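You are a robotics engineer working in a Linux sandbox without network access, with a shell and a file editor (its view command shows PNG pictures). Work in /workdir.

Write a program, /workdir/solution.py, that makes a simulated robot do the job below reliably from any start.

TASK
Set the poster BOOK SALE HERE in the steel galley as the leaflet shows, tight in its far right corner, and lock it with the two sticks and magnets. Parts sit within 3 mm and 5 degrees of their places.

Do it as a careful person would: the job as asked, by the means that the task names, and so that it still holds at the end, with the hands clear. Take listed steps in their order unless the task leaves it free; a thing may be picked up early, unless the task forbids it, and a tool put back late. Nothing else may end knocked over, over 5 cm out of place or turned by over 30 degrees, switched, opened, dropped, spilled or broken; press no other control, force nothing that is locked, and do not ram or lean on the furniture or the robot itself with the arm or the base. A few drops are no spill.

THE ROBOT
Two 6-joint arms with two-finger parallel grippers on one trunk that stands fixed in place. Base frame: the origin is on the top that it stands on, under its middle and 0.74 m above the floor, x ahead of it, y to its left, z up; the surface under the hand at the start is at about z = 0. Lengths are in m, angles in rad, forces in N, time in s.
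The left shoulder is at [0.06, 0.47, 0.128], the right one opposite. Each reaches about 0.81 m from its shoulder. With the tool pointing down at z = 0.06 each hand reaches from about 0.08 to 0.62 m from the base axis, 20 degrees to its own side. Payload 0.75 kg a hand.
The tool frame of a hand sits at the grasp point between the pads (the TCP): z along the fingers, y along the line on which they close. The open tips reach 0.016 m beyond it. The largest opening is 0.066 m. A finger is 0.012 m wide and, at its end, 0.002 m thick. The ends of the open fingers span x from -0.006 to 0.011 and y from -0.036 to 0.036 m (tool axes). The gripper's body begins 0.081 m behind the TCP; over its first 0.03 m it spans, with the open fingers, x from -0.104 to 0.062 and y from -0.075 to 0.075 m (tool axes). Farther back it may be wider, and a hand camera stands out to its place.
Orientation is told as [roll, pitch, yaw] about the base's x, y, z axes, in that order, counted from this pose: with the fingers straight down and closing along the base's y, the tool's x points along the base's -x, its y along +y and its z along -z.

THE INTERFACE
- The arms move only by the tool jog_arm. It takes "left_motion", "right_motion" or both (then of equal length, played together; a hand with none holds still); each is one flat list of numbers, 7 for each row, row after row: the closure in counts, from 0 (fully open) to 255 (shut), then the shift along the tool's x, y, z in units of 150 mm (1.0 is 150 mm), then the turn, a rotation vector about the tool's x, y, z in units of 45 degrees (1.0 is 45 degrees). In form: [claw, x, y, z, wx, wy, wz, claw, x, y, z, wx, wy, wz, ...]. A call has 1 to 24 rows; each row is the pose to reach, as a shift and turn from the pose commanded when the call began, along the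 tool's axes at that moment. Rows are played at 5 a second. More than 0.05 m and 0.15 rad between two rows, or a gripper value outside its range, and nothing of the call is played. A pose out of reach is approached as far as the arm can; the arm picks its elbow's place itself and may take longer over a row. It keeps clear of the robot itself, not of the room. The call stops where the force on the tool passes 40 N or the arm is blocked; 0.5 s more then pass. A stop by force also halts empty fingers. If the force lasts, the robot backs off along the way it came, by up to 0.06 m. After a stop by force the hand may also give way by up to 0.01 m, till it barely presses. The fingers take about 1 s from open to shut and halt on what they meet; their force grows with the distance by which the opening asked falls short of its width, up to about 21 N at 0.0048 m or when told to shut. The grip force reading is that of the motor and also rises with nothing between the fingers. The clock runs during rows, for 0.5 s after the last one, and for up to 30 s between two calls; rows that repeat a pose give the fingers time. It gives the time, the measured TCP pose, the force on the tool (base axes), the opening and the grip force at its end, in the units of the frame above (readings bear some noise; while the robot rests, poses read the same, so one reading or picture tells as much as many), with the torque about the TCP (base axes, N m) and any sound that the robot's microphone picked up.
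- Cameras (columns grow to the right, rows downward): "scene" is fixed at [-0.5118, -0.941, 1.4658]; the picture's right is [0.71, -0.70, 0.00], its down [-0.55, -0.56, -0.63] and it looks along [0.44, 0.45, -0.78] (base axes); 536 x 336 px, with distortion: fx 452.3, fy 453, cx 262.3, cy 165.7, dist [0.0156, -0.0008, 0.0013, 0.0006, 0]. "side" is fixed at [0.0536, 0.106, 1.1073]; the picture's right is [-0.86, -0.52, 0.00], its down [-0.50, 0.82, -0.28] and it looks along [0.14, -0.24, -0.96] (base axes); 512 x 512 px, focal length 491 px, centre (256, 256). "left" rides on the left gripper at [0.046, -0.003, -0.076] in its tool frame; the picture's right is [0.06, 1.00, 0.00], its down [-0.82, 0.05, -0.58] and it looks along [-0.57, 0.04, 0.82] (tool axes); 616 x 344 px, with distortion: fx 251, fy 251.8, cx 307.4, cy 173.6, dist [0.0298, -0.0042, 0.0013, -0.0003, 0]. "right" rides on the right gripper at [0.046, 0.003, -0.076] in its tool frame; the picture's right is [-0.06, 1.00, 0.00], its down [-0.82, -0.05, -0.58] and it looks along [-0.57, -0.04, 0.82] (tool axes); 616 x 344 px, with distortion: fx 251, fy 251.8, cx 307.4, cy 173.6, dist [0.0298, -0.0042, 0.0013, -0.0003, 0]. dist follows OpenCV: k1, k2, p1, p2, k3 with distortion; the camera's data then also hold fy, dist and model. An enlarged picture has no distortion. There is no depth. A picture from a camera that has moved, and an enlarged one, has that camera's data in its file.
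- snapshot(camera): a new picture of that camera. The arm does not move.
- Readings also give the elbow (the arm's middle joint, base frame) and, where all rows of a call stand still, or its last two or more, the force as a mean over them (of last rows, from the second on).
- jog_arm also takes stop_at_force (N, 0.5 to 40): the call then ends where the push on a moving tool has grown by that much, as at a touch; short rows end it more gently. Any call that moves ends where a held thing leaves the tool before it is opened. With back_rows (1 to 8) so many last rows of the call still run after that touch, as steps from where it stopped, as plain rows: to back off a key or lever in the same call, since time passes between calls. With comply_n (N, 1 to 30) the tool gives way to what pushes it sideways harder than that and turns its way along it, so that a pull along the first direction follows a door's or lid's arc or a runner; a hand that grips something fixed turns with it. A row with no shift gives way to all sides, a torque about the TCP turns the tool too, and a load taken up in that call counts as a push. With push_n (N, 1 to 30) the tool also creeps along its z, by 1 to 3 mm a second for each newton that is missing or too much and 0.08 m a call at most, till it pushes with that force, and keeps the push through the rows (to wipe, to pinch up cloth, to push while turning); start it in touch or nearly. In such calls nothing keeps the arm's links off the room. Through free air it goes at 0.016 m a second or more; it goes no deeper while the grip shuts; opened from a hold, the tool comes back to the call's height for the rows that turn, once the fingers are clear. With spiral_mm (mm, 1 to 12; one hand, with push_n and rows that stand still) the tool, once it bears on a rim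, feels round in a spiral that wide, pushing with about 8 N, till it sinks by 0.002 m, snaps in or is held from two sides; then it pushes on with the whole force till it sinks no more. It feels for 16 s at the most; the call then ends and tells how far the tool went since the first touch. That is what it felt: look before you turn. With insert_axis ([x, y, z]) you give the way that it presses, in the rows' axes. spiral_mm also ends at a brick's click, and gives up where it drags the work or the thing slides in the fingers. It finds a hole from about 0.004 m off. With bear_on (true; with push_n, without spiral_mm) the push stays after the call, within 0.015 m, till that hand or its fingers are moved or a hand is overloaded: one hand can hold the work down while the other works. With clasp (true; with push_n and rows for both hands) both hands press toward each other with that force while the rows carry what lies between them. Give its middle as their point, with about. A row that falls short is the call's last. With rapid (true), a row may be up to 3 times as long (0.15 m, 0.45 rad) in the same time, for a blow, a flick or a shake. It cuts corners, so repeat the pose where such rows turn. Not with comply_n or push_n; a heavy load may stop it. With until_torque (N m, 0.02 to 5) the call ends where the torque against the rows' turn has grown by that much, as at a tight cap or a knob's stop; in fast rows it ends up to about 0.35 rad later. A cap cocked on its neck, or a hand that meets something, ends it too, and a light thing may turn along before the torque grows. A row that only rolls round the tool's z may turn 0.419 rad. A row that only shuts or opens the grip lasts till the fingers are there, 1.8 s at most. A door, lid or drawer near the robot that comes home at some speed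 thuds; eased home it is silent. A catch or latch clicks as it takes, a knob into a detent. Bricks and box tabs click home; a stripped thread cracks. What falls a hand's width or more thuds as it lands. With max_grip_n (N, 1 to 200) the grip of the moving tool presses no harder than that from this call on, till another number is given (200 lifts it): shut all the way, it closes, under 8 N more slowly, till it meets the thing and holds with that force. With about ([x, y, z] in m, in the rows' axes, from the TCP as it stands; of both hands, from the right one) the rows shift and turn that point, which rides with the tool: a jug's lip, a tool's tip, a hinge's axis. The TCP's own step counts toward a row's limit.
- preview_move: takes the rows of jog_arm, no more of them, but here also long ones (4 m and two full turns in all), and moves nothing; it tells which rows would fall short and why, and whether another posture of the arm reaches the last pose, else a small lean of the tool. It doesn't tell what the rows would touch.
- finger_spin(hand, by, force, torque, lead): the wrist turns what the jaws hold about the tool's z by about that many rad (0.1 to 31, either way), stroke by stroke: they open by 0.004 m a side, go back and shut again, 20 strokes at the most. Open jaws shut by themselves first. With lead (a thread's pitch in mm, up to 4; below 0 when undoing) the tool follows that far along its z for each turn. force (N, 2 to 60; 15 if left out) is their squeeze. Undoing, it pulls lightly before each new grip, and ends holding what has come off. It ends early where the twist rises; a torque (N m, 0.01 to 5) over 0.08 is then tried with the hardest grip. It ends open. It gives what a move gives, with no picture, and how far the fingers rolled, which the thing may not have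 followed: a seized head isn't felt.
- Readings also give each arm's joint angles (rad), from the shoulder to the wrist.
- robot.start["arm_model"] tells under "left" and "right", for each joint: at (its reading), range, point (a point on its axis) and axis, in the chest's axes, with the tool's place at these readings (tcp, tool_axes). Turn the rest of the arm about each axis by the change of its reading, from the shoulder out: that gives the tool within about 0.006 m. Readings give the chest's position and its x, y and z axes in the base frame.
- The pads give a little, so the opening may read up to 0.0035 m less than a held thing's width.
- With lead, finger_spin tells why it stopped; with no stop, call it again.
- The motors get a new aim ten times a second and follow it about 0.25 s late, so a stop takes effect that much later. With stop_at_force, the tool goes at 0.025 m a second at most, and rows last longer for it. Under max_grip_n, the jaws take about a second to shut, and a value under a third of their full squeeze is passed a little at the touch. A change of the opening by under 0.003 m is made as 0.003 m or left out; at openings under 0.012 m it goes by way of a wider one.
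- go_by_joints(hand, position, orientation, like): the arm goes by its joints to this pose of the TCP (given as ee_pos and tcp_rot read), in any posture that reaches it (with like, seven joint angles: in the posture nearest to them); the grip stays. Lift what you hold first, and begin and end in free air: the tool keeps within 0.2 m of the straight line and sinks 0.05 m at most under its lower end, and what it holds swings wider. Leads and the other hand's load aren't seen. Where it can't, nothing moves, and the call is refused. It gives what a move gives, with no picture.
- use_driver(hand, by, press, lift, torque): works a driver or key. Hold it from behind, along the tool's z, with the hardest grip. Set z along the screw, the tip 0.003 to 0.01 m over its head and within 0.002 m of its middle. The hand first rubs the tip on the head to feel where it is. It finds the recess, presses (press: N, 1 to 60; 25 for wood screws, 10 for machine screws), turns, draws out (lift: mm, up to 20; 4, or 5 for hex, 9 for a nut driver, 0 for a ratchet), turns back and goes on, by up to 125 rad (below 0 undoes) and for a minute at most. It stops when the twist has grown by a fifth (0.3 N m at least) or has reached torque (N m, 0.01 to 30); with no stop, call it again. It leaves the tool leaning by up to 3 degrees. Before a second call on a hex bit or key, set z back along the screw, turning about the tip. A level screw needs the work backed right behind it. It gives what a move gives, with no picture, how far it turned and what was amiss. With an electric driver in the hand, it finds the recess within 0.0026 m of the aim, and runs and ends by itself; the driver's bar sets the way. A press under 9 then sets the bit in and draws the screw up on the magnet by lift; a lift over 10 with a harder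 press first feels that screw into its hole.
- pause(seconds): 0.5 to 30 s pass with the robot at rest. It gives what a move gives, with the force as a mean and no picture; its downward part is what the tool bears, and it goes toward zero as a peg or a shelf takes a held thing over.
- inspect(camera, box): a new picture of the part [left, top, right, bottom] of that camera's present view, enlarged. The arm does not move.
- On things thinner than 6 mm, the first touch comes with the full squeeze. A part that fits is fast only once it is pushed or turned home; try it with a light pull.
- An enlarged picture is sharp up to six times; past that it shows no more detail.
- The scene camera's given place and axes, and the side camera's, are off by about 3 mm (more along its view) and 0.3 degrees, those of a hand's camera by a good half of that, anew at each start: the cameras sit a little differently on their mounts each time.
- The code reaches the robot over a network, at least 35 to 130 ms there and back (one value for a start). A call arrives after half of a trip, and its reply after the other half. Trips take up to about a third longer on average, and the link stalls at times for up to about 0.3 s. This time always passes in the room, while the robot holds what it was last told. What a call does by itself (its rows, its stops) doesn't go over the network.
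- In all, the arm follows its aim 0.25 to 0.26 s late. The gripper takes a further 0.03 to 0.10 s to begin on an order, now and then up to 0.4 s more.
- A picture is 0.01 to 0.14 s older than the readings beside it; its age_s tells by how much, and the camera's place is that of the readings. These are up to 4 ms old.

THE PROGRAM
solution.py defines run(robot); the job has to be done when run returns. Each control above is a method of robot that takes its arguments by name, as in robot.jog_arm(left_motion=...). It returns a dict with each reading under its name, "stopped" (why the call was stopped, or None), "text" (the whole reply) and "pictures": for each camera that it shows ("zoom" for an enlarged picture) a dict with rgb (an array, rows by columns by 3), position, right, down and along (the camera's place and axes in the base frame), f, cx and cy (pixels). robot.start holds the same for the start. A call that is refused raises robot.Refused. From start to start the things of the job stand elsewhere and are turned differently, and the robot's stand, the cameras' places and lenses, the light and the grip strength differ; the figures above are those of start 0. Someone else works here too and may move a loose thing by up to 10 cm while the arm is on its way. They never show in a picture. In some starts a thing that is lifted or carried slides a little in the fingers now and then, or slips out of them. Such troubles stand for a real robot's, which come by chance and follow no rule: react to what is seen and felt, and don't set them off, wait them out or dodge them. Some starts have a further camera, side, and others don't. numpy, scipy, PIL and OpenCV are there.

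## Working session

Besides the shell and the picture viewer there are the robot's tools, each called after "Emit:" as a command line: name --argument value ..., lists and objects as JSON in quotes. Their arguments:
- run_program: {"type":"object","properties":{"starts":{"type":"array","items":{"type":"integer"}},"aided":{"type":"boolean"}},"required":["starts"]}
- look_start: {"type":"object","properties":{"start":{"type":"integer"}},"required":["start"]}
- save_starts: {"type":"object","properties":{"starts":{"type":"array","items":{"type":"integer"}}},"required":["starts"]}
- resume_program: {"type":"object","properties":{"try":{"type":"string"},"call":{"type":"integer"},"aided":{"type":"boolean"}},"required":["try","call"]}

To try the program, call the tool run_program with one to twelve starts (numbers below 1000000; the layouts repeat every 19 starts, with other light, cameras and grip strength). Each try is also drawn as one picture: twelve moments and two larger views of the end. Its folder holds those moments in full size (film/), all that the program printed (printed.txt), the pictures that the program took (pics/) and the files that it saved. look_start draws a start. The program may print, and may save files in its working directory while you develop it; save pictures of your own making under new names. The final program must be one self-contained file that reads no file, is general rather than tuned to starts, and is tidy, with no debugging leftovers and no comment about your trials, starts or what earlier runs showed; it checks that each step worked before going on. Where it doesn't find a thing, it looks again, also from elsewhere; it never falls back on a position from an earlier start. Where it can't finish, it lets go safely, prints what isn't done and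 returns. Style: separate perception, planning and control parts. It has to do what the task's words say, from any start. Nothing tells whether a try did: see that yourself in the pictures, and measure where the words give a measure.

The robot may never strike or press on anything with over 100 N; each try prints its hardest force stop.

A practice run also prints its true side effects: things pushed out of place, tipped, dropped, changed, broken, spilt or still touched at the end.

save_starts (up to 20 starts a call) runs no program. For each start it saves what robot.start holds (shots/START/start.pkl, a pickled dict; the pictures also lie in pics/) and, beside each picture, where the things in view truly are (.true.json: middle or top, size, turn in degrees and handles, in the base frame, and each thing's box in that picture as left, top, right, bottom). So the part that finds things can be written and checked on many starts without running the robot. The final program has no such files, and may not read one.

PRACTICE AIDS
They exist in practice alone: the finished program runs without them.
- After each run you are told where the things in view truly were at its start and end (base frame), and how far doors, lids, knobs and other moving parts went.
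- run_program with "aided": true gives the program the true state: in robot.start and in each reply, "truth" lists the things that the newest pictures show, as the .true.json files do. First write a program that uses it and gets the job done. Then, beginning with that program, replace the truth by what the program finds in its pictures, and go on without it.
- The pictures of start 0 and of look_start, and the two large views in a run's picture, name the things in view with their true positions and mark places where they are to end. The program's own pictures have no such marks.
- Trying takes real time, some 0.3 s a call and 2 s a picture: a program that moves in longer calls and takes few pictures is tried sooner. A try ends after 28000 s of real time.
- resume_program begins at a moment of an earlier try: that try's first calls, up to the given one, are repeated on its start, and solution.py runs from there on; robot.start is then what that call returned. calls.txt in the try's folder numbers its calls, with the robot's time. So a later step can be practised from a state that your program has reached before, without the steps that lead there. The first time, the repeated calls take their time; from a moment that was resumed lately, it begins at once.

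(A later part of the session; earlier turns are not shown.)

Emit:
run_program --starts '[1,3,4,6,9,12,14,18]'

```text
start 1: the program ran to its end; ended at 486 s after 267 calls; force stops 0; side effects: none; picture: runs/030_start1/film.png
truly, at the start (base frame, m): letter b block middle [0.137, -0.113, 0.012], turned 33.0 degrees; letter o block middle [0.166, 0.276, 0.012], turned 139.0 degrees; letter o block middle [0.339, -0.396, 0.021], turned -25.0 degrees; letter k block middle [0.199, 0.375, 0.018], turned 41.0 degrees; thin spacing strip middle [0.405, 0.165, 0.017], turned -90.0 degrees; letter s block middle [0.256, -0.238, 0.021], turned 22.0 degrees; letter a block middle [0.336, 0.212, 0.021], turned 45.0 degrees; letter l block middle [0.365, 0.36, 0.021], turned -50.0 degrees; letter e block middle [0.238, 0.135, 0.021], turned 75.0 degrees; thin spacing strip middle [0.5, 0.151, 0.017], turned -99.0 degrees; letter h block middle [0.357, 0.273, 0.021], turned 7.0 degrees; letter e block middle [0.186, -0.317, 0.016], turned -107.0 degrees; letter r block middle [0.271, -0.171, 0.021], turned 103.0 degrees; letter e block middle [0.427, -0.416, 0.021], turned 171.0 degrees; long side stick middle [0.405, -0.245, 0.017], turned -90.0 degrees; short foot stick middle [0.46, -0.245, 0.017], turned -90.0 degrees
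truly, at the end (base frame, m): letter b block middle [0.137, -0.113, 0.012], turned 33.0 degrees; letter o block middle [0.166, 0.276, 0.012], turned 139.0 degrees; letter o block middle [0.339, -0.396, 0.021], turned -25.0 degrees; letter k block middle [0.199, 0.375, 0.018], turned 41.0 degrees; thin spacing strip middle [0.435, -0.071, 0.021], turned 90.0 degrees; letter s block middle [0.256, -0.238, 0.021], turned 22.0 degrees; letter a block middle [0.336, 0.212, 0.021], turned 45.0 degrees; letter l block middle [0.39, -0.116, 0.025], turned -90.0 degrees; letter e block middle [0.238, 0.135, 0.021], turned 75.0 degrees; thin spacing strip middle [0.5, 0.151, 0.017], turned -99.0 degrees; letter h block middle [0.357, 0.273, 0.021], turned 7.0 degrees; letter e block middle [0.186, -0.317, 0.016], turned -107.0 degrees; letter r block middle [0.271, -0.171, 0.021], turned 103.0 degrees; letter e block middle [0.427, -0.416, 0.021], turned 171.0 degrees; long side stick middle [0.405, -0.245, 0.017], turned -90.0 degrees; short foot stick middle [0.421, -0.072, 0.021], turned -90.0 degrees
Setback: something is in the hand's way
Setback: something is in the hand's way
Setback: something is in the hand's way
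Setback: something is in the hand's way
Setback: the grasp missed
The poster is set and locked.
wall 753 cpu 50 calls 267 pics 71 MB 159

start 3: the program ran to its end; ended at 341 s after 186 calls; force stops 0; side effects: none; picture: runs/030_start3/film.png
truly, at the start (base frame, m): letter b block middle [0.218, -0.307, 0.021], turned 18.0 degrees; letter o block middle [0.217, 0.395, 0.017], turned 93.0 degrees; letter o block middle [0.312, -0.283, 0.021], turned 89.0 degrees; letter k block middle [0.146, -0.087, 0.012], turned 52.0 degrees; thin spacing strip middle [0.481, 0.02, 0.017], turned 79.0 degrees; letter s block middle [0.255, -0.254, 0.021], turned -90.0 degrees; letter a block middle [0.322, 0.347, 0.021], turned -167.0 degrees; letter l block middle [0.386, 0.342, 0.021], turned -170.0 degrees; letter e block middle [0.282, 0.113, 0.021], turned -21.0 degrees; thin spacing strip middle [0.505, 0.344, 0.017], turned -51.0 degrees; letter h block middle [0.5, 0.124, 0.021], turned 88.0 degrees; letter e block middle [0.127, -0.191, 0.012], turned 172.0 degrees; letter r block middle [0.218, -0.193, 0.021], turned 19.0 degrees; letter e block middle [0.346, -0.35, 0.021], turned -79.0 degrees; long side stick middle [0.385, -0.219, 0.017], turned -93.0 degrees; short foot stick middle [0.468, -0.334, 0.017], turned -101.0 degrees
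truly, at the end (base frame, m): letter b block middle [0.218, -0.307, 0.021], turned 18.0 degrees; letter o block middle [0.217, 0.395, 0.017], turned 93.0 degrees; letter o block middle [0.312, -0.283, 0.021], turned 89.0 degrees; letter k block middle [0.146, -0.087, 0.012], turned 52.0 degrees; thin spacing strip middle [0.434, -0.07, 0.021], turned 90.0 degrees; letter s block middle [0.255, -0.254, 0.021], turned -90.0 degrees; letter a block middle [0.322, 0.347, 0.021], turned -167.0 degrees; letter l block middle [0.389, -0.116, 0.025], turned -90.0 degrees; letter e block middle [0.282, 0.113, 0.021], turned -21.0 degrees; thin spacing strip middle [0.504, 0.344, 0.017], turned -51.0 degrees; letter h block middle [0.5, 0.124, 0.021], turned 87.0 degrees; letter e block middle [0.127, -0.191, 0.012], turned 172.0 degrees; letter r block middle [0.218, -0.193, 0.021], turned 19.0 degrees; letter e block middle [0.346, -0.35, 0.021], turned -79.0 degrees; long side stick middle [0.385, -0.219, 0.017], turned -93.0 degrees; short foot stick middle [0.42, -0.072, 0.021], turned -90.0 degrees
The poster is set and locked.
wall 589 cpu 54 calls 186 pics 55 MB 159

start 4: the program ran to its end; ended at 360 s after 208 calls; force stops 0; side effects: none; picture: runs/030_start4/film.png
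truly, at the start (base frame, m): letter b block middle [0.26, -0.4, 0.021], turned 9.0 degrees; letter o block middle [0.171, 0.363, 0.012], turned -54.0 degrees; letter o block middle [0.333, -0.254, 0.021], turned -88.0 degrees; letter k block middle [0.248, 0.313, 0.021], turned 173.0 degrees; thin spacing strip middle [0.516, 0.235, 0.016], turned 131.0 degrees; letter s block middle [0.255, -0.254, 0.021], turned -90.0 degrees; letter a block middle [0.506, 0.104, 0.021], turned 120.0 degrees; letter l block middle [0.324, 0.302, 0.021], turned -153.0 degrees; letter e block middle [0.176, 0.006, 0.012], turned -16.0 degrees; thin spacing strip middle [0.468, 0.336, 0.017], turned -173.0 degrees; letter h block middle [0.317, 0.198, 0.021], turned 77.0 degrees; letter e block middle [0.165, -0.285, 0.012], turned -174.0 degrees; letter r block middle [0.213, -0.2, 0.021], turned -3.0 degrees; letter e block middle [0.308, -0.339, 0.021], turned -2.0 degrees; long side stick middle [0.405, -0.245, 0.017], turned -90.0 degrees; short foot stick middle [0.492, -0.276, 0.017], turned 89.0 degrees
truly, at the end (base frame, m): letter b block middle [0.26, -0.4, 0.021], turned 9.0 degrees; letter o block middle [0.171, 0.363, 0.012], turned -54.0 degrees; letter o block middle [0.333, -0.254, 0.021], turned -88.0 degrees; letter k block middle [0.248, 0.313, 0.021], turned 173.0 degrees; thin spacing strip middle [0.434, -0.071, 0.021], turned 90.0 degrees; letter s block middle [0.255, -0.254, 0.021], turned -90.0 degrees; letter a block middle [0.506, 0.104, 0.021], turned 120.0 degrees; letter l block middle [0.389, -0.116, 0.025], turned -90.0 degrees; letter e block middle [0.176, 0.006, 0.012], turned -16.0 degrees; thin spacing strip middle [0.468, 0.336,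 0.017], turned -173.0 degrees; letter h block middle [0.317, 0.198, 0.021], turned 77.0 degrees; letter e block middle [0.165, -0.285, 0.012], turned -174.0 degrees; letter r block middle [0.213, -0.2, 0.021], turned -3.0 degrees; letter e block middle [0.308, -0.339, 0.021], turned -2.0 degrees; long side stick middle [0.405, -0.245, 0.017], turned -90.0 degrees; short foot stick middle [0.42, -0.073, 0.021], turned -90.0 degrees
Setback: stopped in row 11 (left hand): the arm was blocked; the commanded pose is now the measured one
The poster is set and locked.
wall 580 cpu 40 calls 208 pics 57 MB 160

start 6: the program ran to its end; ended at 469 s after 257 calls; force stops 0; side effects: none; picture: runs/030_start6/film.png
truly, at the start (base frame, m): letter b block middle [0.279, -0.43, 0.021], turned -35.0 degrees; letter o block middle [0.212, 0.175, 0.021], turned 12.0 degrees; letter o block middle [0.344, -0.405, 0.021], turned -26.0 degrees; letter k block middle [0.174, 0.384, 0.012], turned -65.0 degrees; thin spacing strip middle [0.355, 0.171, 0.017], turned 25.0 degrees; letter s block middle [0.236, -0.245, 0.021], turned 115.0 degrees; letter a block middle [0.304, 0.38, 0.021], turned 8.0 degrees; letter l block middle [0.385, 0.282, 0.021], turned -58.0 degrees; letter e block middle [0.173, 0.06, 0.012], turned -125.0 degrees; thin spacing strip middle [0.5, 0.11, 0.017], turned -5.0 degrees; letter h block middle [0.506, 0.163, 0.021], turned 110.0 degrees; letter e block middle [0.212, -0.382, 0.021], turned -176.0 degrees; letter r block middle [0.172, -0.25, 0.012], turned -116.0 degrees; letter e block middle [0.326, -0.277, 0.021], turned 84.0 degrees; long side stick middle [0.405, -0.245, 0.017], turned -90.0 degrees; short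 foot stick middle [0.453, -0.268, 0.017], turned 96.0 degrees
truly, at the end (base frame, m): letter b block middle [0.279, -0.43, 0.021], turned -35.0 degrees; letter o block middle [0.212, 0.175, 0.021], turned 12.0 degrees; letter o block middle [0.344, -0.405, 0.021], turned -26.0 degrees; letter k block middle [0.174, 0.384, 0.012], turned -65.0 degrees; thin spacing strip middle [0.435, -0.071, 0.021], turned -90.0 degrees; letter s block middle [0.236, -0.245, 0.021], turned 115.0 degrees; letter a block middle [0.304, 0.38, 0.021], turned 8.0 degrees; letter l block middle [0.39, -0.116, 0.025], turned -90.0 degrees; letter e block middle [0.173, 0.06, 0.012], turned -125.0 degrees; thin spacing strip middle [0.5, 0.11, 0.017], turned -5.0 degrees; letter h block middle [0.506, 0.163, 0.021], turned 110.0 degrees; letter e block middle [0.212, -0.382, 0.021], turned -176.0 degrees; letter r block middle [0.172, -0.25, 0.012], turned -116.0 degrees; letter e block middle [0.326, -0.277, 0.021], turned 84.0 degrees; long side stick middle [0.405, -0.245, 0.017], turned -90.0 degrees; short foot stick middle [0.421, -0.072, 0.021], turned -90.0 degrees
Setback: something is in the hand's way
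Setback: something is in the hand's way
Setback: something is in the hand's way
Setback: something is in the hand's way
Setback: the grasp missed
Setback: the grasp missed
The poster is set and locked.
wall 745 cpu 56 calls 257 pics 70 MB 159

start 9: the program ran to its end; ended at 442 s after 243 calls; force stops 0; side effects: none; picture: runs/030_start9/film.png
truly, at the start (base frame, m): letter b block middle [0.201, -0.408, 0.018], turned 168.0 degrees; letter o block middle [0.106, 0.072, 0.012], turned -100.0 degrees; letter o block middle [0.332, -0.275, 0.021], turned -50.0 degrees; letter k block middle [0.177, 0.314, 0.012], turned -77.0 degrees; thin spacing strip middle [0.297, 0.224, 0.017], turned -88.0 degrees; letter s block middle [0.175, -0.182, 0.012], turned -56.0 degrees; letter a block middle [0.488, -0.043, 0.021], turned -150.0 degrees; letter l block middle [0.387, 0.366, 0.021], turned 161.0 degrees; letter e block middle [0.188, 0.147, 0.016], turned 77.0 degrees; thin spacing strip middle [0.518, 0.175, 0.016], turned -32.0 degrees; letter h block middle [0.352, 0.165, 0.021], turned 175.0 degrees; letter e block middle [0.169, -0.3, 0.012], turned 161.0 degrees; letter r block middle [0.237, -0.22, 0.021], turned 173.0 degrees; letter e block middle [0.376, -0.459, 0.02], turned -41.0 degrees; long side stick middle [0.392, -0.283, 0.017], turned -87.0 degrees; short foot stick middle [0.46, -0.245, 0.017], turned -90.0 degrees
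truly, at the end (base frame, m): letter b block middle [0.201, -0.408, 0.018], turned 168.0 degrees; letter o block middle [0.106, 0.072, 0.012], turned -100.0 degrees; letter o block middle [0.332, -0.275, 0.021], turned -50.0 degrees; letter k block middle [0.177, 0.314, 0.012], turned -77.0 degrees; thin spacing strip middle [0.435, -0.071, 0.021], turned -90.0 degrees; letter s block middle [0.175, -0.182, 0.012], turned -56.0 degrees; letter a block middle [0.488, -0.043, 0.021], turned -150.0 degrees; letter l block middle [0.39, -0.116, 0.025], turned -90.0 degrees; letter e block middle [0.188, 0.147, 0.016], turned 77.0 degrees; thin spacing strip middle [0.518, 0.175, 0.016], turned -32.0 degrees; letter h block middle [0.352, 0.165, 0.021], turned 175.0 degrees; letter e block middle [0.169, -0.3, 0.012], turned 161.0 degrees; letter r block middle [0.237, -0.22, 0.021], turned 173.0 degrees; letter e block middle [0.376, -0.459, 0.02], turned -41.0 degrees; long side stick middle [0.392, -0.283, 0.017], turned -87.0 degrees; short foot stick middle [0.421, -0.072, 0.021], turned -90.0 degrees
The poster is set and locked.
wall 673 cpu 46 calls 243 pics 66 MB 160

start 12: the program ran to its end; ended at 474 s after 243 calls; force stops 0; side effects: none; picture: runs/030_start12/film.png
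truly, at the start (base frame, m): letter b block middle [0.226, -0.365, 0.018], turned 53.0 degrees; letter o block middle [0.262, 0.291, 0.021], turned -106.0 degrees; letter o block middle [0.289, -0.283, 0.021], turned -31.0 degrees; letter k block middle [0.165, 0.318, 0.012], turned 177.0 degrees; thin spacing strip middle [0.5, 0.286, 0.017], turned -108.0 degrees; letter s block middle [0.173, -0.089, 0.012], turned 102.0 degrees; letter a block middle [0.518, 0.131, 0.018], turned 157.0 degrees; letter l block middle [0.399, 0.472, 0.021], turned -116.0 degrees; letter e block middle [0.181, 0.212, 0.012], turned 62.0 degrees; thin spacing strip middle [0.45, 0.265, 0.017], turned -90.0 degrees; letter h block middle [0.4, 0.411, 0.021], turned 131.0 degrees; letter e block middle [0.166, 0.015, 0.012], turned 83.0 degrees; letter r block middle [0.234, -0.122, 0.021], turned 2.0 degrees; letter e block middle [0.371, -0.26, 0.021], turned -26.0 degrees; long side stick middle [0.405, -0.145, 0.017], turned -90.0 degrees; short foot stick middle [0.466, -0.26, 0.017], turned -64.0 degrees
truly, at the end (base frame, m): letter b block middle [0.226, -0.365, 0.018], turned 53.0 degrees; letter o block middle [0.262, 0.291, 0.021], turned -106.0 degrees; letter o block middle [0.289, -0.283, 0.021], turned -31.0 degrees; letter k block middle [0.165, 0.318, 0.012], turned 177.0 degrees; thin spacing strip middle [0.5, 0.286, 0.017], turned -108.0 degrees; letter s block middle [0.173, -0.089, 0.012], turned 102.0 degrees; letter a block middle [0.518, 0.131, 0.018], turned 157.0 degrees; letter l block middle [0.39, -0.016, 0.025], turned -90.0 degrees; letter e block middle [0.181, 0.212, 0.012], turned 62.0 degrees; thin spacing strip middle [0.435, 0.029,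 0.021], turned 90.0 degrees; letter h block middle [0.4, 0.411, 0.021], turned 131.0 degrees; letter e block middle [0.166, 0.015, 0.012], turned 83.0 degrees; letter r block middle [0.234, -0.122, 0.021], turned 2.0 degrees; letter e block middle [0.371, -0.26, 0.021], turned -26.0 degrees; long side stick middle [0.405, -0.145, 0.017], turned -90.0 degrees; short foot stick middle [0.421, 0.028, 0.021], turned -90.0 degrees
The poster is set and locked.
wall 741 cpu 65 calls 243 pics 63 MB 158

start 14: the program ran to its end; ended at 399 s after 223 calls; force stops 0; side effects: none; picture: runs/030_start14/film.png
truly, at the start (base frame, m): letter b block middle [0.199, -0.431, 0.018], turned -83.0 degrees; letter o block middle [0.227, 0.363, 0.021], turned 102.0 degrees; letter o block middle [0.444, -0.45, 0.021], turned 113.0 degrees; letter k block middle [0.169, 0.224, 0.012], turned 90.0 degrees; thin spacing strip middle [0.405, 0.165, 0.017], turned -90.0 degrees; letter s block middle [0.255, -0.197, 0.021], turned 165.0 degrees; letter a block middle [0.453, 0.233, 0.021], turned 1.0 degrees; letter l block middle [0.337, 0.206, 0.021], turned 161.0 degrees; letter e block middle [0.2, 0.142, 0.017], turned -2.0 degrees; thin spacing strip middle [0.48, 0.123, 0.017], turned -23.0 degrees; letter h block middle [0.337, 0.104, 0.021], turned 100.0 degrees; letter e block middle [0.191, -0.349, 0.017], turned 45.0 degrees; letter r block middle [0.176, -0.286, 0.012], turned -54.0 degrees; letter e block middle [0.299, -0.26, 0.021], turned -143.0 degrees; long side stick middle [0.405, -0.245, 0.017], turned -90.0 degrees; short foot stick middle [0.46, -0.245, 0.017], turned -90.0 degrees
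truly, at the end (base frame, m): letter b block middle [0.199, -0.431, 0.018], turned -83.0 degrees; letter o block middle [0.227, 0.363, 0.021], turned 102.0 degrees; letter o block middle [0.444, -0.45, 0.021], turned 113.0 degrees; letter k block middle [0.169, 0.224, 0.012], turned 90.0 degrees; thin spacing strip middle [0.435, -0.071, 0.021], turned -90.0 degrees; letter s block middle [0.255, -0.197, 0.021], turned 165.0 degrees; letter a block middle [0.453, 0.233, 0.021], turned 1.0 degrees; letter l block middle [0.39, -0.115, 0.025], turned -90.0 degrees; letter e block middle [0.2, 0.142, 0.017], turned -2.0 degrees; thin spacing strip middle [0.48, 0.123, 0.017], turned -23.0 degrees; letter h block middle [0.337, 0.104, 0.021], turned 100.0 degrees; letter e block middle [0.191, -0.349, 0.017], turned 45.0 degrees; letter r block middle [0.176, -0.286, 0.012], turned -54.0 degrees; letter e block middle [0.299, -0.26, 0.021], turned -143.0 degrees; long side stick middle [0.405, -0.245, 0.017], turned -90.0 degrees; short foot stick middle [0.421, -0.072, 0.021], turned -90.0 degrees
Setback: something is in the hand's way
Setback: something is in the hand's way
Setback: something is in the hand's way
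Setback: something is in the hand's way
The poster is set and locked.
wall 636 cpu 44 calls 223 pics 60 MB 160

start 18: the program ran to its end; ended at 437 s after 235 calls; force stops 0; side effects: none; picture: runs/030_start18/film.png
truly, at the start (base frame, m): letter b block middle [0.168, -0.315, 0.012], turned -111.0 degrees; letter o block middle [0.277, 0.348, 0.021], turned -8.0 degrees; letter o block middle [0.358, -0.267, 0.021], turned 107.0 degrees; letter k block middle [0.056, 0.092, 0.012], turned 118.0 degrees; thin spacing strip middle [0.405, 0.165, 0.017], turned -90.0 degrees; letter s block middle [0.192, -0.235, 0.012], turned -6.0 degrees; letter a block middle [0.488, 0.001, 0.021], turned 139.0 degrees; letter l block middle [0.495, 0.293, 0.021], turned -162.0 degrees; letter e block middle [0.182, 0.02, 0.012], turned 146.0 degrees; thin spacing strip middle [0.499, 0.155, 0.017], turned 62.0 degrees; letter h block middle [0.333, 0.121, 0.021], turned -86.0 degrees; letter e block middle [0.132, -0.08, 0.012], turned 50.0 degrees; letter r block middle [0.255, -0.191, 0.021], turned -88.0 degrees; letter e block middle [0.395, -0.365, 0.021], turned 37.0 degrees; long side stick middle [0.405, -0.245, 0.017], turned -90.0 degrees; short foot stick middle [0.48, -0.339, 0.017], turned -69.0 degrees
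truly, at the end (base frame, m): letter b block middle [0.168, -0.315, 0.012], turned -111.0 degrees; letter o block middle [0.277, 0.348, 0.021], turned -8.0 degrees; letter o block middle [0.358, -0.267, 0.021], turned 107.0 degrees; letter k block middle [0.056, 0.092, 0.012], turned 118.0 degrees; thin spacing strip middle [0.435, -0.071, 0.021], turned 90.0 degrees; letter s block middle [0.192, -0.235, 0.012], turned -6.0 degrees; letter a block middle [0.488, 0.001, 0.021], turned 139.0 degrees; letter l block middle [0.39, -0.116, 0.025], turned -90.0 degrees; letter e block middle [0.182, 0.02, 0.012], turned 146.0 degrees; thin spacing strip middle [0.499, 0.155, 0.017], turned 62.0 degrees; letter h block middle [0.333, 0.121, 0.021], turned -86.0 degrees; letter e block middle [0.132, -0.08, 0.012], turned 50.0 degrees; letter r block middle [0.255, -0.191, 0.021], turned -88.0 degrees; letter e block middle [0.395, -0.365, 0.021], turned 37.0 degrees; long side stick middle [0.405, -0.245, 0.017], turned -90.0 degrees; short foot stick middle [0.421, -0.072, 0.021], turned -90.0 degrees
Setback: the grasp missed
The poster is set and locked.
wall 694 cpu 53 calls 235 pics 68 MB 159
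```

```bash
cd /workdir && ls && ls runs | tail -20 && wc -l src/*.py && cat build.py
```

```text
act.py
ba.py
base.py
build.py
c1.py
c2.py
dbg
dev1.py
dv.py
e1.py
e2.py
e3.py
e4.py
ed.py
ev.sh
fc.py
fm.py
kin.py
lastpics.py
lg.sh
mag.txt
mg.py
mg2.py
mj.py
mk.py
mos.py
old
pics
prog.py
runs
see.py
shots
solution.py
src
st.py
start0
t1.py
t10.py
t11.py
t12.py
t13.py
t14.py
t15.py
t16.py
t17.py
t2.py
t20.py
t21.py
t22.py
t23.py
t24.py
t25.py
t26.py
t27.py
t28.py
t29.py
t3.py
t30.py
t31.py
t32.py
t33.py
t34.py
t35.py
t36.py
t37.py
t38.py
t39.py
t4.py
t40.py
t41.py
t5.py
t6.py
t7.py
t8.py
t9.py
tmp
tools.py
029_start145
029_start151
029_start155
029_start156
029_start157
029_start158
029_start159
029_start160
029_start161
029_start162
029_start163
029_start164
030_start1
030_start12
030_start14
030_start18
030_start3
030_start4
030_start6
030_start9
   183 src/1_geometry.py
    44 src/2_glyphs.py
   181 src/3_shapes.py
   547 src/4_vision.py
   380 src/5_scene.py
   522 src/6_planning.py
   205 src/7_control.py
   442 src/8_job.py
  2504 total
import glob,sys,os
src=''.join(open(f).read() for f in sorted(glob.glob('/workdir/src/[0-9]*.py')))
open('/workdir/prog.py','w').write(src)
if len(sys.argv)>1:
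    if sys.argv[1]=='final': open('/workdir/solution.py','w').write(src)
    else: open('/workdir/solution.py','w').write(src+'\n\n'+''.join(open('/workdir/dbg/'+a+'.py').read() for a in sys.argv[1:]))
```

```bash
cd /workdir && cp -r src old/src_ctx13b && python build.py final && awk 'length>120' solution.py | head; python -c "import solution" ; python -m pyflakes solution.py 2>&1 | head; cat src/8_job.py
```

```text
python3.13: No module named pyflakes
# ======================================================================================
# The job
# ======================================================================================

class Stuck(Exception):
    """The job cannot be finished."""


class Job:
    """Looks, does the first step of the leaflet that is not yet right, and looks again."""

    TIGHT, STILL_TIGHT, NEAR, ALLOWED = np.array([1.2, 1.9, 2.1, 2.6]) * MM

    def __init__(self, robot):
        self.arms = [Arm(robot, "right"), Arm(robot, "left")]
        self.scene = Scene()
        self.planner = Planner(self.scene, self.arms)
        self.slots = leaflet_steps()
        self.done = set()
        self.tries = Counter()
        self.carrying = None  # the transfer under way
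        self.load = None  # the held part, in the tool frame
        self.looked_from = None  # the hand and the pose of the latest look, while nothing has moved since
        self.approaches = 0
        self.surveyed = False
        self.reached = 0  # how many of the slots have been right so far
        self.looks = []  # the poses of the inspections since the hands last touched anything
        self.rounds = 0  # how often the finished work has been gone over since then

    # ---- moving about and looking

    def travel(self, arm, goal, gap=None):
        self.looked_from = None
        arm.take_command()
        if norm(offset(goal, arm.pose) * [1, 1, 0.5, 0.1, 0.1, 0.1]) > 0.08:
            arm.model.local_fix = np.eye(4)
        route = self.planner.route(arm, goal, self.load)
        if route is None:
            raise Interrupted("no route")
        if route[0][2, 3] > arm.pose[2, 3] + 10 * MM:
            arm.follow(route[:1])
        arm.follow(route[1:], gap)

    def park(self, arm):
        home = tool_pose(arm.model.shoulder + [0.2, 0, 0.06], 0, 0)
        if norm(offset(home, arm.pose)[:3]) > 0.04:
            self.travel(arm, home, FULL_GAP)

    def go(self, arm, goal):
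        """Brings one hand to a pose, with the other out of its way."""
        self.park(self.arms[1 - self.arms.index(arm)])
        self.travel(arm, goal, None if self.load else FULL_GAP)

    def look(self, arm):
        arm.model.local_fix = np.eye(4)
        view = arm.shoot().view()
        expected = view.T
        if self.load:
            self.scene.measure_load(view, arm.pose, self.load)
        emptied = [slot for slot in self.slots if slot in self.done and slot not in self.filled()]
        self.scene.observe(view, [Body(slot.kind, self.scene.galley.T @ slot.T) for slot in emptied])
        arm.model.local_fix = view.T @ inv(expected)
        self.looked_from = arm

    def visit(self, arm, viewpoints):
        """Goes to each (point, height, yaw, lean) in turn that the hand can reach."""
        for point, height, yaw, lean in viewpoints:
            pose = self.planner.viewpoint(arm, point, height, yaw * DEG, lean * DEG)
            if pose is not None:
                self.go(arm, pose)
                yield arm

    @staticmethod
    def sweep(arm, x, facing, height):
        side = arm.model.side
        return [(np.array([x, side * y]), height, facing * side, -10) for y in np.arange(0.56, -0.05, -0.075)]

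    def survey(self):
        """Finds the galley, learns the arms' errors on it, and finds the parts."""
        for height in (0.235, 0.2, 0.27):
            surveys = [self.photograph(arm, height) for arm in self.arms]
            if all(surveys) and calibrate(self.scene, surveys):
                break
            self.scene.galley = None
            for arm in self.arms:
                arm.model.errors = np.zeros(12)
        else:
            raise Stuck("the galley is not to be found")
        shots = [shot for shots in surveys for shot in shots]
        self.scene.find_leaflet(shot.view() for shot in shots)
        for shot in shots:
            self.scene.observe(shot.view())
        self.scene.lost.clear()
        self.surveyed = True

    def photograph(self, arm, height):
        """Pictures of a hand's half of the table and of the galley from all sides; none if no galley shows."""
        shots, side = [], arm.model.side
        for x in (0.3, 0.42, 0.18):
            shots += [arm.shoot() for _ in self.visit(arm, self.sweep(arm, x, -90, height))][::-1]
            arm.model.gains = colour_gains(shot.picture for shot in shots)
            galley, quality = find_galley(shot.view() for shot in shots)
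            if quality > 0.2:
                break
        else:
            return []
        middle = apply(galley, [-DEPTH * MM / 2, WIDTH * MM / 2, 0])
        around = [(middle, 0.13, -90 * side, 5), (middle + 0.05 * EX, 0.08, -80 * side, 30),
                  (middle + 0.06 * EX, 0.09, 0, 25), (middle, 0.15, 0, -10), (middle, 0.11, 90 * side, -20)]
        shots[3:3] = [arm.shoot() for _ in self.visit(arm, around)]
        tips = [(View(shot.picture, arm.model, shot.gap), shot.gap) for shot in shots[:10]]
        arm.model.mount = shifted(arm.model.mount, measure_mount(tips))
        return shots

    def search_near(self, part):
        """Looks all round the place from which a part has gone."""
        for arm in sorted(self.arms, key=lambda arm: norm(arm.model.shoulder - part.centre))[:1]:
            ways = [(0, 0, 0.12), (0, 0, 0.2), (-0.08, 0, 0.17), (0, 0.09, 0.17), (0.08, 0, 0.17), (0, -0.09, 0.17)]
            facing = -60 * arm.model.side
            for _ in self.visit(arm, [(part.centre + [dx, dy, 0], height, facing * (i % 2), -5)
                                      for i, (dx, dy, height) in enumerate(ways)]):
                self.look(arm)
                if part not in self.scene.lost:
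                    return
        self.scene.lost.remove(part)

    def search_everywhere(self, kind):
        """Goes over the table again, lower and from elsewhere, till a loose part of that kind shows."""
        self.scene.wanted = kind
        for x, facing in ((0.18, -90), (0.42, -90), (0.3, 90), (0.5, 0), (0.3, 0), (0.12, 0)):
            for arm in self.arms:
                for _ in self.visit(arm, self.sweep(arm, x, facing, 0.15)):
                    self.look(arm)
                    if self.loose(kind):
                        self.scene.wanted = None
                        return
        raise Stuck(f"no {kind} is to be found")

    # ---- what is to be done next

    def filled(self):
        return occupants(self.scene, self.slots[:self.reached + 1])

    def loose(self, kind):
        placed = self.filled().values()
        return [part for part in self.scene.parts if part.kind == kind and part not in placed]

    def next_plan(self):
        """The first slot that is not known to be right and a plan for it; no slot when all are."""
        for number, slot in enumerate(self.slots):
            if number > self.reached:
                self.reached = number
                if slot.kind == "magnet":
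                    self.scene.doubt_everything()
                    return self.next_plan()
            filled = self.filled()
            part, looks = filled.get(slot), self.tries[slot, "look"]
            fault = "missing" if part is None else self.fault(slot, part)
            unsure = part and np.trace(part.cov[:2, :2]) > (1.8 * MM) ** 2
            if looks < 3 and (slot in self.done if fault else unsure):
                return slot, self.planner.inspection(apply(self.scene.galley.T, slot.T[:3, 3]), self.looks)
            if fault:
                self.done.discard(slot)
                return slot, self.remedy(slot, filled, fault)
            if unsure:
                part.cov = spread(1, 0.5, 1, 1)
            self.tries[slot, "look"] = 0
            self.done.add(slot)
        if self.rounds < 2:
            self.rounds += 1
            self.scene.doubt_everything()
            return self.next_plan()
        return None, None

    def fault(self, slot, part):
        """What is amiss with the part in the slot, if anything."""
        pushes = self.tries[slot, "push"]
        limit = self.STILL_TIGHT if slot in self.done else self.TIGHT
        if pushes >= 4 or self.tries[slot, "act"] >= 8:
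            limit = self.ALLOWED
        if max(looseness(self.scene, slot, part, direction) for direction in slot.tight) > limit:
            return "loose" if pushes < 7 else "astray"
        near = max(limit, self.NEAR + 0.2 * MM * (slot in self.done))
        return "astray" if len(slot.tight) == 1 and norm(misfit(self.scene, slot, part)[:2]) > near else None

    def remedy(self, slot, filled, fault):
        if fault == "loose":
            direction = max(slot.tight, key=lambda direction: looseness(self.scene, slot, filled[slot], direction))
            return self.planner.push(slot, direction, filled)
        if fault == "astray":
            return self.planner.transfer([filled[slot]], slot)
        in_the_way = intruders(self.scene, slot, filled)
        if len(in_the_way) == 1 and in_the_way[0].kind == slot.kind:
            return self.planner.transfer(in_the_way, slot)
        if in_the_way:
            return min(filter(None, map(self.planner.set_aside, in_the_way)), key=lambda plan: plan.cost, default=None)
        if not self.loose(slot.kind):
            self.search_everywhere(slot.kind)
        return self.planner.transfer(self.loose(slot.kind), slot)

    # ---- doing it

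    def pick(self, plan):
        try:
            plan.arm.descend(plan.part.T @ plan.grasp.T, plan.hover, plan.gap)
            self.take_hold(plan)
        except Interrupted:
            self.tries[plan.part, "miss"] += 1
            if self.tries[plan.part, "miss"] > 1 or not self.scene.in_galley(plan.part.centre):
                self.scene.lose(plan.part)  # it may not be where or what it was thought to be
            raise
        self.scene.parts.remove(plan.part)
        if plan.part.kind == "magnet" and self.scene.in_galley(plan.part.centre):
            plan.arm.follow([shifted(plan.arm.pose, 16 * MM * EZ)], pace=1.5 * MM)  # eased off the steel
        plan.arm.follow([plan.hover])

    def take_hold(self, plan):
        arm = plan.arm
        arm.grip(0)
        if not -5 * MM < arm.gap - plan.grasp.width < 3 * MM:
            arm.grip(plan.gap)
            raise Interrupted("the grasp missed")
        miss = arm.miss(plan.part.T @ plan.grasp.T) @ arm.pose[:3, :3]
        self.load = Body(plan.part.kind, shifted(inv(plan.grasp.T), -miss * [1, 0, 1]))
        self.carrying = plan

    def hand_over(self):
        """Passes a lying bar to the other hand, which holds it by the faces that are to be its sides."""
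        giver, load = self.carrying.arm, self.load
        self.look(giver)
        offer, plan = self.planner.handover(giver, load)
        self.go(giver, offer)
        self.check_load()
        taker, bar = plan.arm, plan.part
        self.travel(taker, plan.hover @ frame(p=-1.5 * HOVER * EZ), FULL_GAP)
        taker.reach(plan.hover, 3 * MM)
        seen = Body(bar.kind, bar.T, spread(4, 4, 2, 2))
        fit_alone(taker.shoot().view(), seen, [], 8)
        if seen.score > 0.6:
            bar.T = seen.T
        taker.descend(bar.T @ plan.grasp.T, plan.hover, plan.gap)
        self.take_hold(plan)
        giver.grip(plan.gap)
        giver.follow([giver.pose @ frame(p=-2 * HOVER * EZ)])
        bar.T = planar(bar.centre, 0)
        plan.is_diverted = True

    def deliver(self):
        """Carries the held part over its place, looks at both, and sets it down."""
        plan, load, arm = self.carrying, self.load, self.carrying.arm
        for attempt in range(4):
            landing = self.planner.landing_of(arm, load, plan)
            if attempt and norm(offset(landing.hover, arm.pose) * [1, 1, 0.5, 0.1, 0.1, 0.1]) < 15 * MM:
                break
            self.go(arm, landing.hover)
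            self.check_load()
            grasped = load.T
            self.look(arm)
            if plan.is_nudge and norm(offset(load.T, grasped) * [1, 1, 1, 0.05, 0.05, 0.05]) < 5 * MM:
                load.T = grasped  # the arm errs alike in lifting and in setting down on the same spot
        plan.setbacks += 1
        try:
            self.set_down(arm, landing)
        except Interrupted:
            miss = norm(arm.miss(landing.way[-1]))
            snapped = load.kind == "magnet" and miss < 6 * MM  # onto the steel
            borne = plan.setbacks > 4 and miss < 25 * MM  # by the ground of a free spot, and it will go no lower
            if not (snapped or borne):
                raise
        self.let_go(landing.rest, landing.gap)
        self.withdraw(arm)

    def set_down(self, arm, landing):
        arm.descend(landing.low, landing.hover)
        self.check_load()
        way = list(landing.way)
        if self.load.kind == "magnet":
            arm.follow([way.pop(0)], force=landing.slide, pace=6 * MM)  # home before the steel takes hold of it
        arm.follow(way, force=landing.slide - EZ, pace=6 * MM)

    def check_load(self):
        if self.carrying.arm.gap < self.carrying.grasp.width - 5.5 * MM:
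            raise Interrupted("the part has slipped out")

    def let_go(self, T, gap):
        part, arm = self.carrying.part, self.carrying.arm
        part.T, part.cov = T, spread(2, 0.5, 1, 2)
        part.T = part.squared()
        self.scene.parts.append(part)
        self.scene.disturb(part.corners())
        self.carrying = self.load = None
        arm.grip(gap)

    def push(self, slot, plan):
        arm = plan.arm
        arm.descend(plan.start, plan.hover, plan.gap)
        force = min(1 + self.tries[slot, "push"], 4)
        arm.follow([shifted(plan.end, 1.5 * MM * plan.direction)], force=force * plan.direction, pace=7 * MM)
        for each, part in plan.parts.items():
            along = self.scene.galley.T[:3, :3] @ misfit(self.scene, each, part)[:3] @ plan.direction
            part.T, part.cov = shifted(part.T, -along * plan.direction), spread(2, 0.5, 1, 3)
        self.scene.disturb(np.vstack([part.corners() for part in plan.parts.values()]))
        self.withdraw(arm, -6 * MM * plan.direction)

    def drag(self, plan):
        plan.arm.descend(plan.start, plan.hover, plan.gap)
        plan.arm.wipe(plan.stroke)
        plan.bar.T = shifted(plan.bar.T, plan.stroke)
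        self.scene.lose(plan.bar)
        plan.arm.grip(FULL_GAP)
        self.look(plan.arm)

    def withdraw(self, arm, back=np.zeros(3)):
        """Lifts the hand off the work, opens it and looks at the result."""
        clear = shifted(arm.pose, back)
        arm.follow([clear, shifted(clear, 25 * MM * EZ), shifted(clear, HOVER * EZ)])
        arm.take_command()
        arm.grip(FULL_GAP)
        self.look(arm)

    def step(self):
        """Does one thing toward the goal; tells whether the goal is reached."""
        if not self.surveyed:
            self.survey()
        elif self.load and self.load.shape.is_bar and self.carrying.part.is_tumbled:
            self.hand_over()
        elif self.load:
            self.deliver()
        elif self.scene.lost:
            self.search_near(self.scene.lost[0])
        else:
            slot, plan = self.next_plan()
            if slot is None:
                return True
            if self.tries[slot, "all"] > 30:
                raise Stuck(f"no way was found to set {slot.name}")
            if plan is None:
                self.reconsider(slot)
            else:
                self.carry_out(slot, plan)
        return False

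    def reconsider(self, slot):
        """Where no plan is found, forgets the parts in question, so that they are looked for anew."""
        self.tries[slot, "all"] += 7
        filled = self.filled()
        for part in [filled[slot]] if slot in filled else intruders(self.scene, slot, filled) or self.loose(slot.kind):
            self.scene.lose(part)

    def carry_out(self, slot, plan):
        """Goes above the work and looks; acts only on a plan that was made from such a look."""
        near = norm(offset(plan.hover, plan.arm.pose) * [1, 1, 0.5, 0.1, 0.1, 0.1]) < 25 * MM
        try:
            if type(plan) is Look:
                self.tries[slot, "look"] += 1
                self.looks.append(plan.hover)
            elif near and self.looked_from is plan.arm:
                self.act(slot, plan)
                return
            else:
                self.approaches += 1
                self.tries[slot, "all"] += self.approaches > 4
            self.go(plan.arm, plan.hover)
            self.look(plan.arm)
        except Interrupted:
            self.planner.failures.append(plan.hover)
            raise

    def act(self, slot, plan):
        self.approaches, self.looked_from, self.looks, self.rounds = 0, None, [], 0
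        self.tries.update([(slot, "all"), (slot, "act")])
        self.tries[slot, "push"] = self.tries[slot, "push"] + 1 if isinstance(plan, Push) else 0
        self.tries[slot, "look"] = 0
        if isinstance(plan, Push):
            self.push(slot, plan)
        elif isinstance(plan, Drag):
            self.drag(plan)
        else:
            self.done -= {each for each, part in self.filled().items() if part is plan.part}
            self.pick(plan)

    def recover(self):
        """After a setback: brings the hands up, and finds out what they hold and what has changed."""
        for arm in self.arms:
            low = arm.pose[2, 3] < 0.06
            if low:
                self.scene.disturb(apply(arm.pose, FINGERTIP)[None])
            if not arm.knows_command:
                arm.take_command()
            elif low:
                arm.follow([shifted(arm.pose, HOVER * EZ)])
            holder = self.carrying and self.carrying.arm is arm
            if holder and arm.gap < self.carrying.grasp.width - 5.5 * MM:
                self.carrying.part.T = arm.pose @ self.load.T
                self.scene.lose(self.carrying.part)
                self.carrying = self.load = None
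            elif holder or not (low and self.surveyed):
                continue
            arm.grip(FULL_GAP)
            self.look(arm)

    def work(self):
        setbacks, shaken = 0, True
        for _ in range(600):
            try:
                if shaken:
                    self.recover()
                shaken = False
                if self.step():
                    return
            except (Interrupted, np.linalg.LinAlgError) as reason:
                print("Setback:", reason)
                setbacks, shaken = setbacks + 1, True
                if setbacks > 40:
                    break
        raise Stuck("too many tries")

    def retire(self):
        """Sets down what is still held, on a free spot, and draws the hands back."""
        for _ in range(4):
            try:
                self.recover()
                if self.load:
                    self.carrying.is_diverted = True
                    self.deliver()
                for arm in self.arms:
                    self.park(arm)
                return
            except Interrupted as reason:
                print("Setback:", reason)


def run(robot):
    job = Job(robot)
    try:
        job.work()
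        print("The poster is set and locked.")
    except Stuck as reason:
        print(f"Stopped: {reason}. Not done:", ", ".join(slot.name for slot in job.slots if slot not in job.done))
    job.retire()
```

```bash
cd /workdir && diff -r old/src_ctx12b src
```

```text
diff -r old/src_ctx12b/4_vision.py src/4_vision.py
115a116,124
>     def patch_share(self, body, others):
>         """How much the body covers of the patches of its colour that it touches and others do not explain."""
>         drawn = cv2.dilate(self.silhouette([body]), np.ones((5, 5), np.uint8))
>         explained = self.silhouette([other for other in others if other.shape.material == body.shape.material])
>         mask = classify(self.rgb)[body.shape.material] & self.free & (drawn | (1 - explained))
>         labels = cv2.connectedComponents(mask)[1]
>         patches = np.isin(labels, labels[drawn * mask > 0])
>         return drawn[patches].sum() / max(patches.sum(), 1)
> 
diff -r old/src_ctx12b/5_scene.py src/5_scene.py
284a285,286
>             if body.shape.is_bar:
>                 body.score *= min(view.patch_share(body, others) / 0.9, 1)
diff -r old/src_ctx12b/6_planning.py src/6_planning.py
348,349c348,349
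<         return SimpleNamespace(rest=rest, slide=slide, gap=gap, cost=cost, home=home, low=low,
<                                hover=shifted(low, 40 * MM * EZ))
---
>         return SimpleNamespace(rest=rest, slide=slide, gap=gap, cost=cost, hover=shifted(low, 40 * MM * EZ), low=low,
>                                way=[shifted(home, height * MM * EZ) for height in (2.5, -2)])
353,355c353
<         grasp = Grasp(inv(load.T), plan.grasp.width, 0)
< 
<         def priced(place, tight):
---
>         def priced(grasp, place, tight):
360,364c358,364
<         best = priced(plan.place, plan.tight)
<         best.cost += 20 * plan.setbacks ** 2
<         if best.cost > 25:
<             spots = [T for spot in self.free_spots(plan.part)[:16] for T in like_poses(load.kind, spot)]
<             best = min([best] + [priced(spot, []) for spot in spots], key=lambda landing: landing.cost)
---
>         held = Grasp(inv(load.T), plan.grasp.width, 0)
>         best = priced(held, plan.place, plan.tight)
>         best.cost += np.inf if plan.is_diverted else 20 * plan.setbacks ** 2
>         for grasp, fair_cost in ((held, 25), (plan.grasp, 60)):  # the ground turns a part back to how it was grasped
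>             if best.cost > fair_cost:
>                 spots = [T for spot in self.free_spots(plan.part)[:16] for T in like_poses(load.kind, spot)]
>                 best = min([best] + [priced(grasp, spot, []) for spot in spots], key=lambda landing: landing.cost)
494a495
>     is_diverted: bool = False  # whether the part has to go to a free spot
diff -r old/src_ctx12b/8_job.py src/8_job.py
248c248
<         plan.setbacks = 9  # it goes to a free spot
---
>         plan.is_diverted = True
264,268d263
<         arm.descend(landing.low, landing.hover)
<         self.check_load()
<         way = [shifted(landing.home, height * MM * EZ) for height in (2.5, -2)]
<         if load.kind == "magnet":
<             arm.follow([way.pop(0)], force=landing.slide, pace=6 * MM)  # home before the steel takes hold of it
270c265
<             arm.follow(way, force=landing.slide - EZ, pace=6 * MM)
---
>             self.set_down(arm, landing)
272c267,270
<             if load.kind != "magnet" or norm(arm.miss(way[-1])) > 6 * MM:  # else it has snapped onto the steel
---
>             miss = norm(arm.miss(landing.way[-1]))
>             snapped = load.kind == "magnet" and miss < 6 * MM  # onto the steel
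>             borne = plan.setbacks > 4 and miss < 25 * MM  # by the ground of a free spot, and it will go no lower
>             if not (snapped or borne):
276a275,282
>     def set_down(self, arm, landing):
>         arm.descend(landing.low, landing.hover)
>         self.check_load()
>         way = list(landing.way)
>         if self.load.kind == "magnet":
>             arm.follow([way.pop(0)], force=landing.slide, pace=6 * MM)  # home before the steel takes hold of it
>         arm.follow(way, force=landing.slide - EZ, pace=6 * MM)
> 
420c426
<                     self.carrying.setbacks = 9
---
>                     self.carrying.is_diverted = True
```

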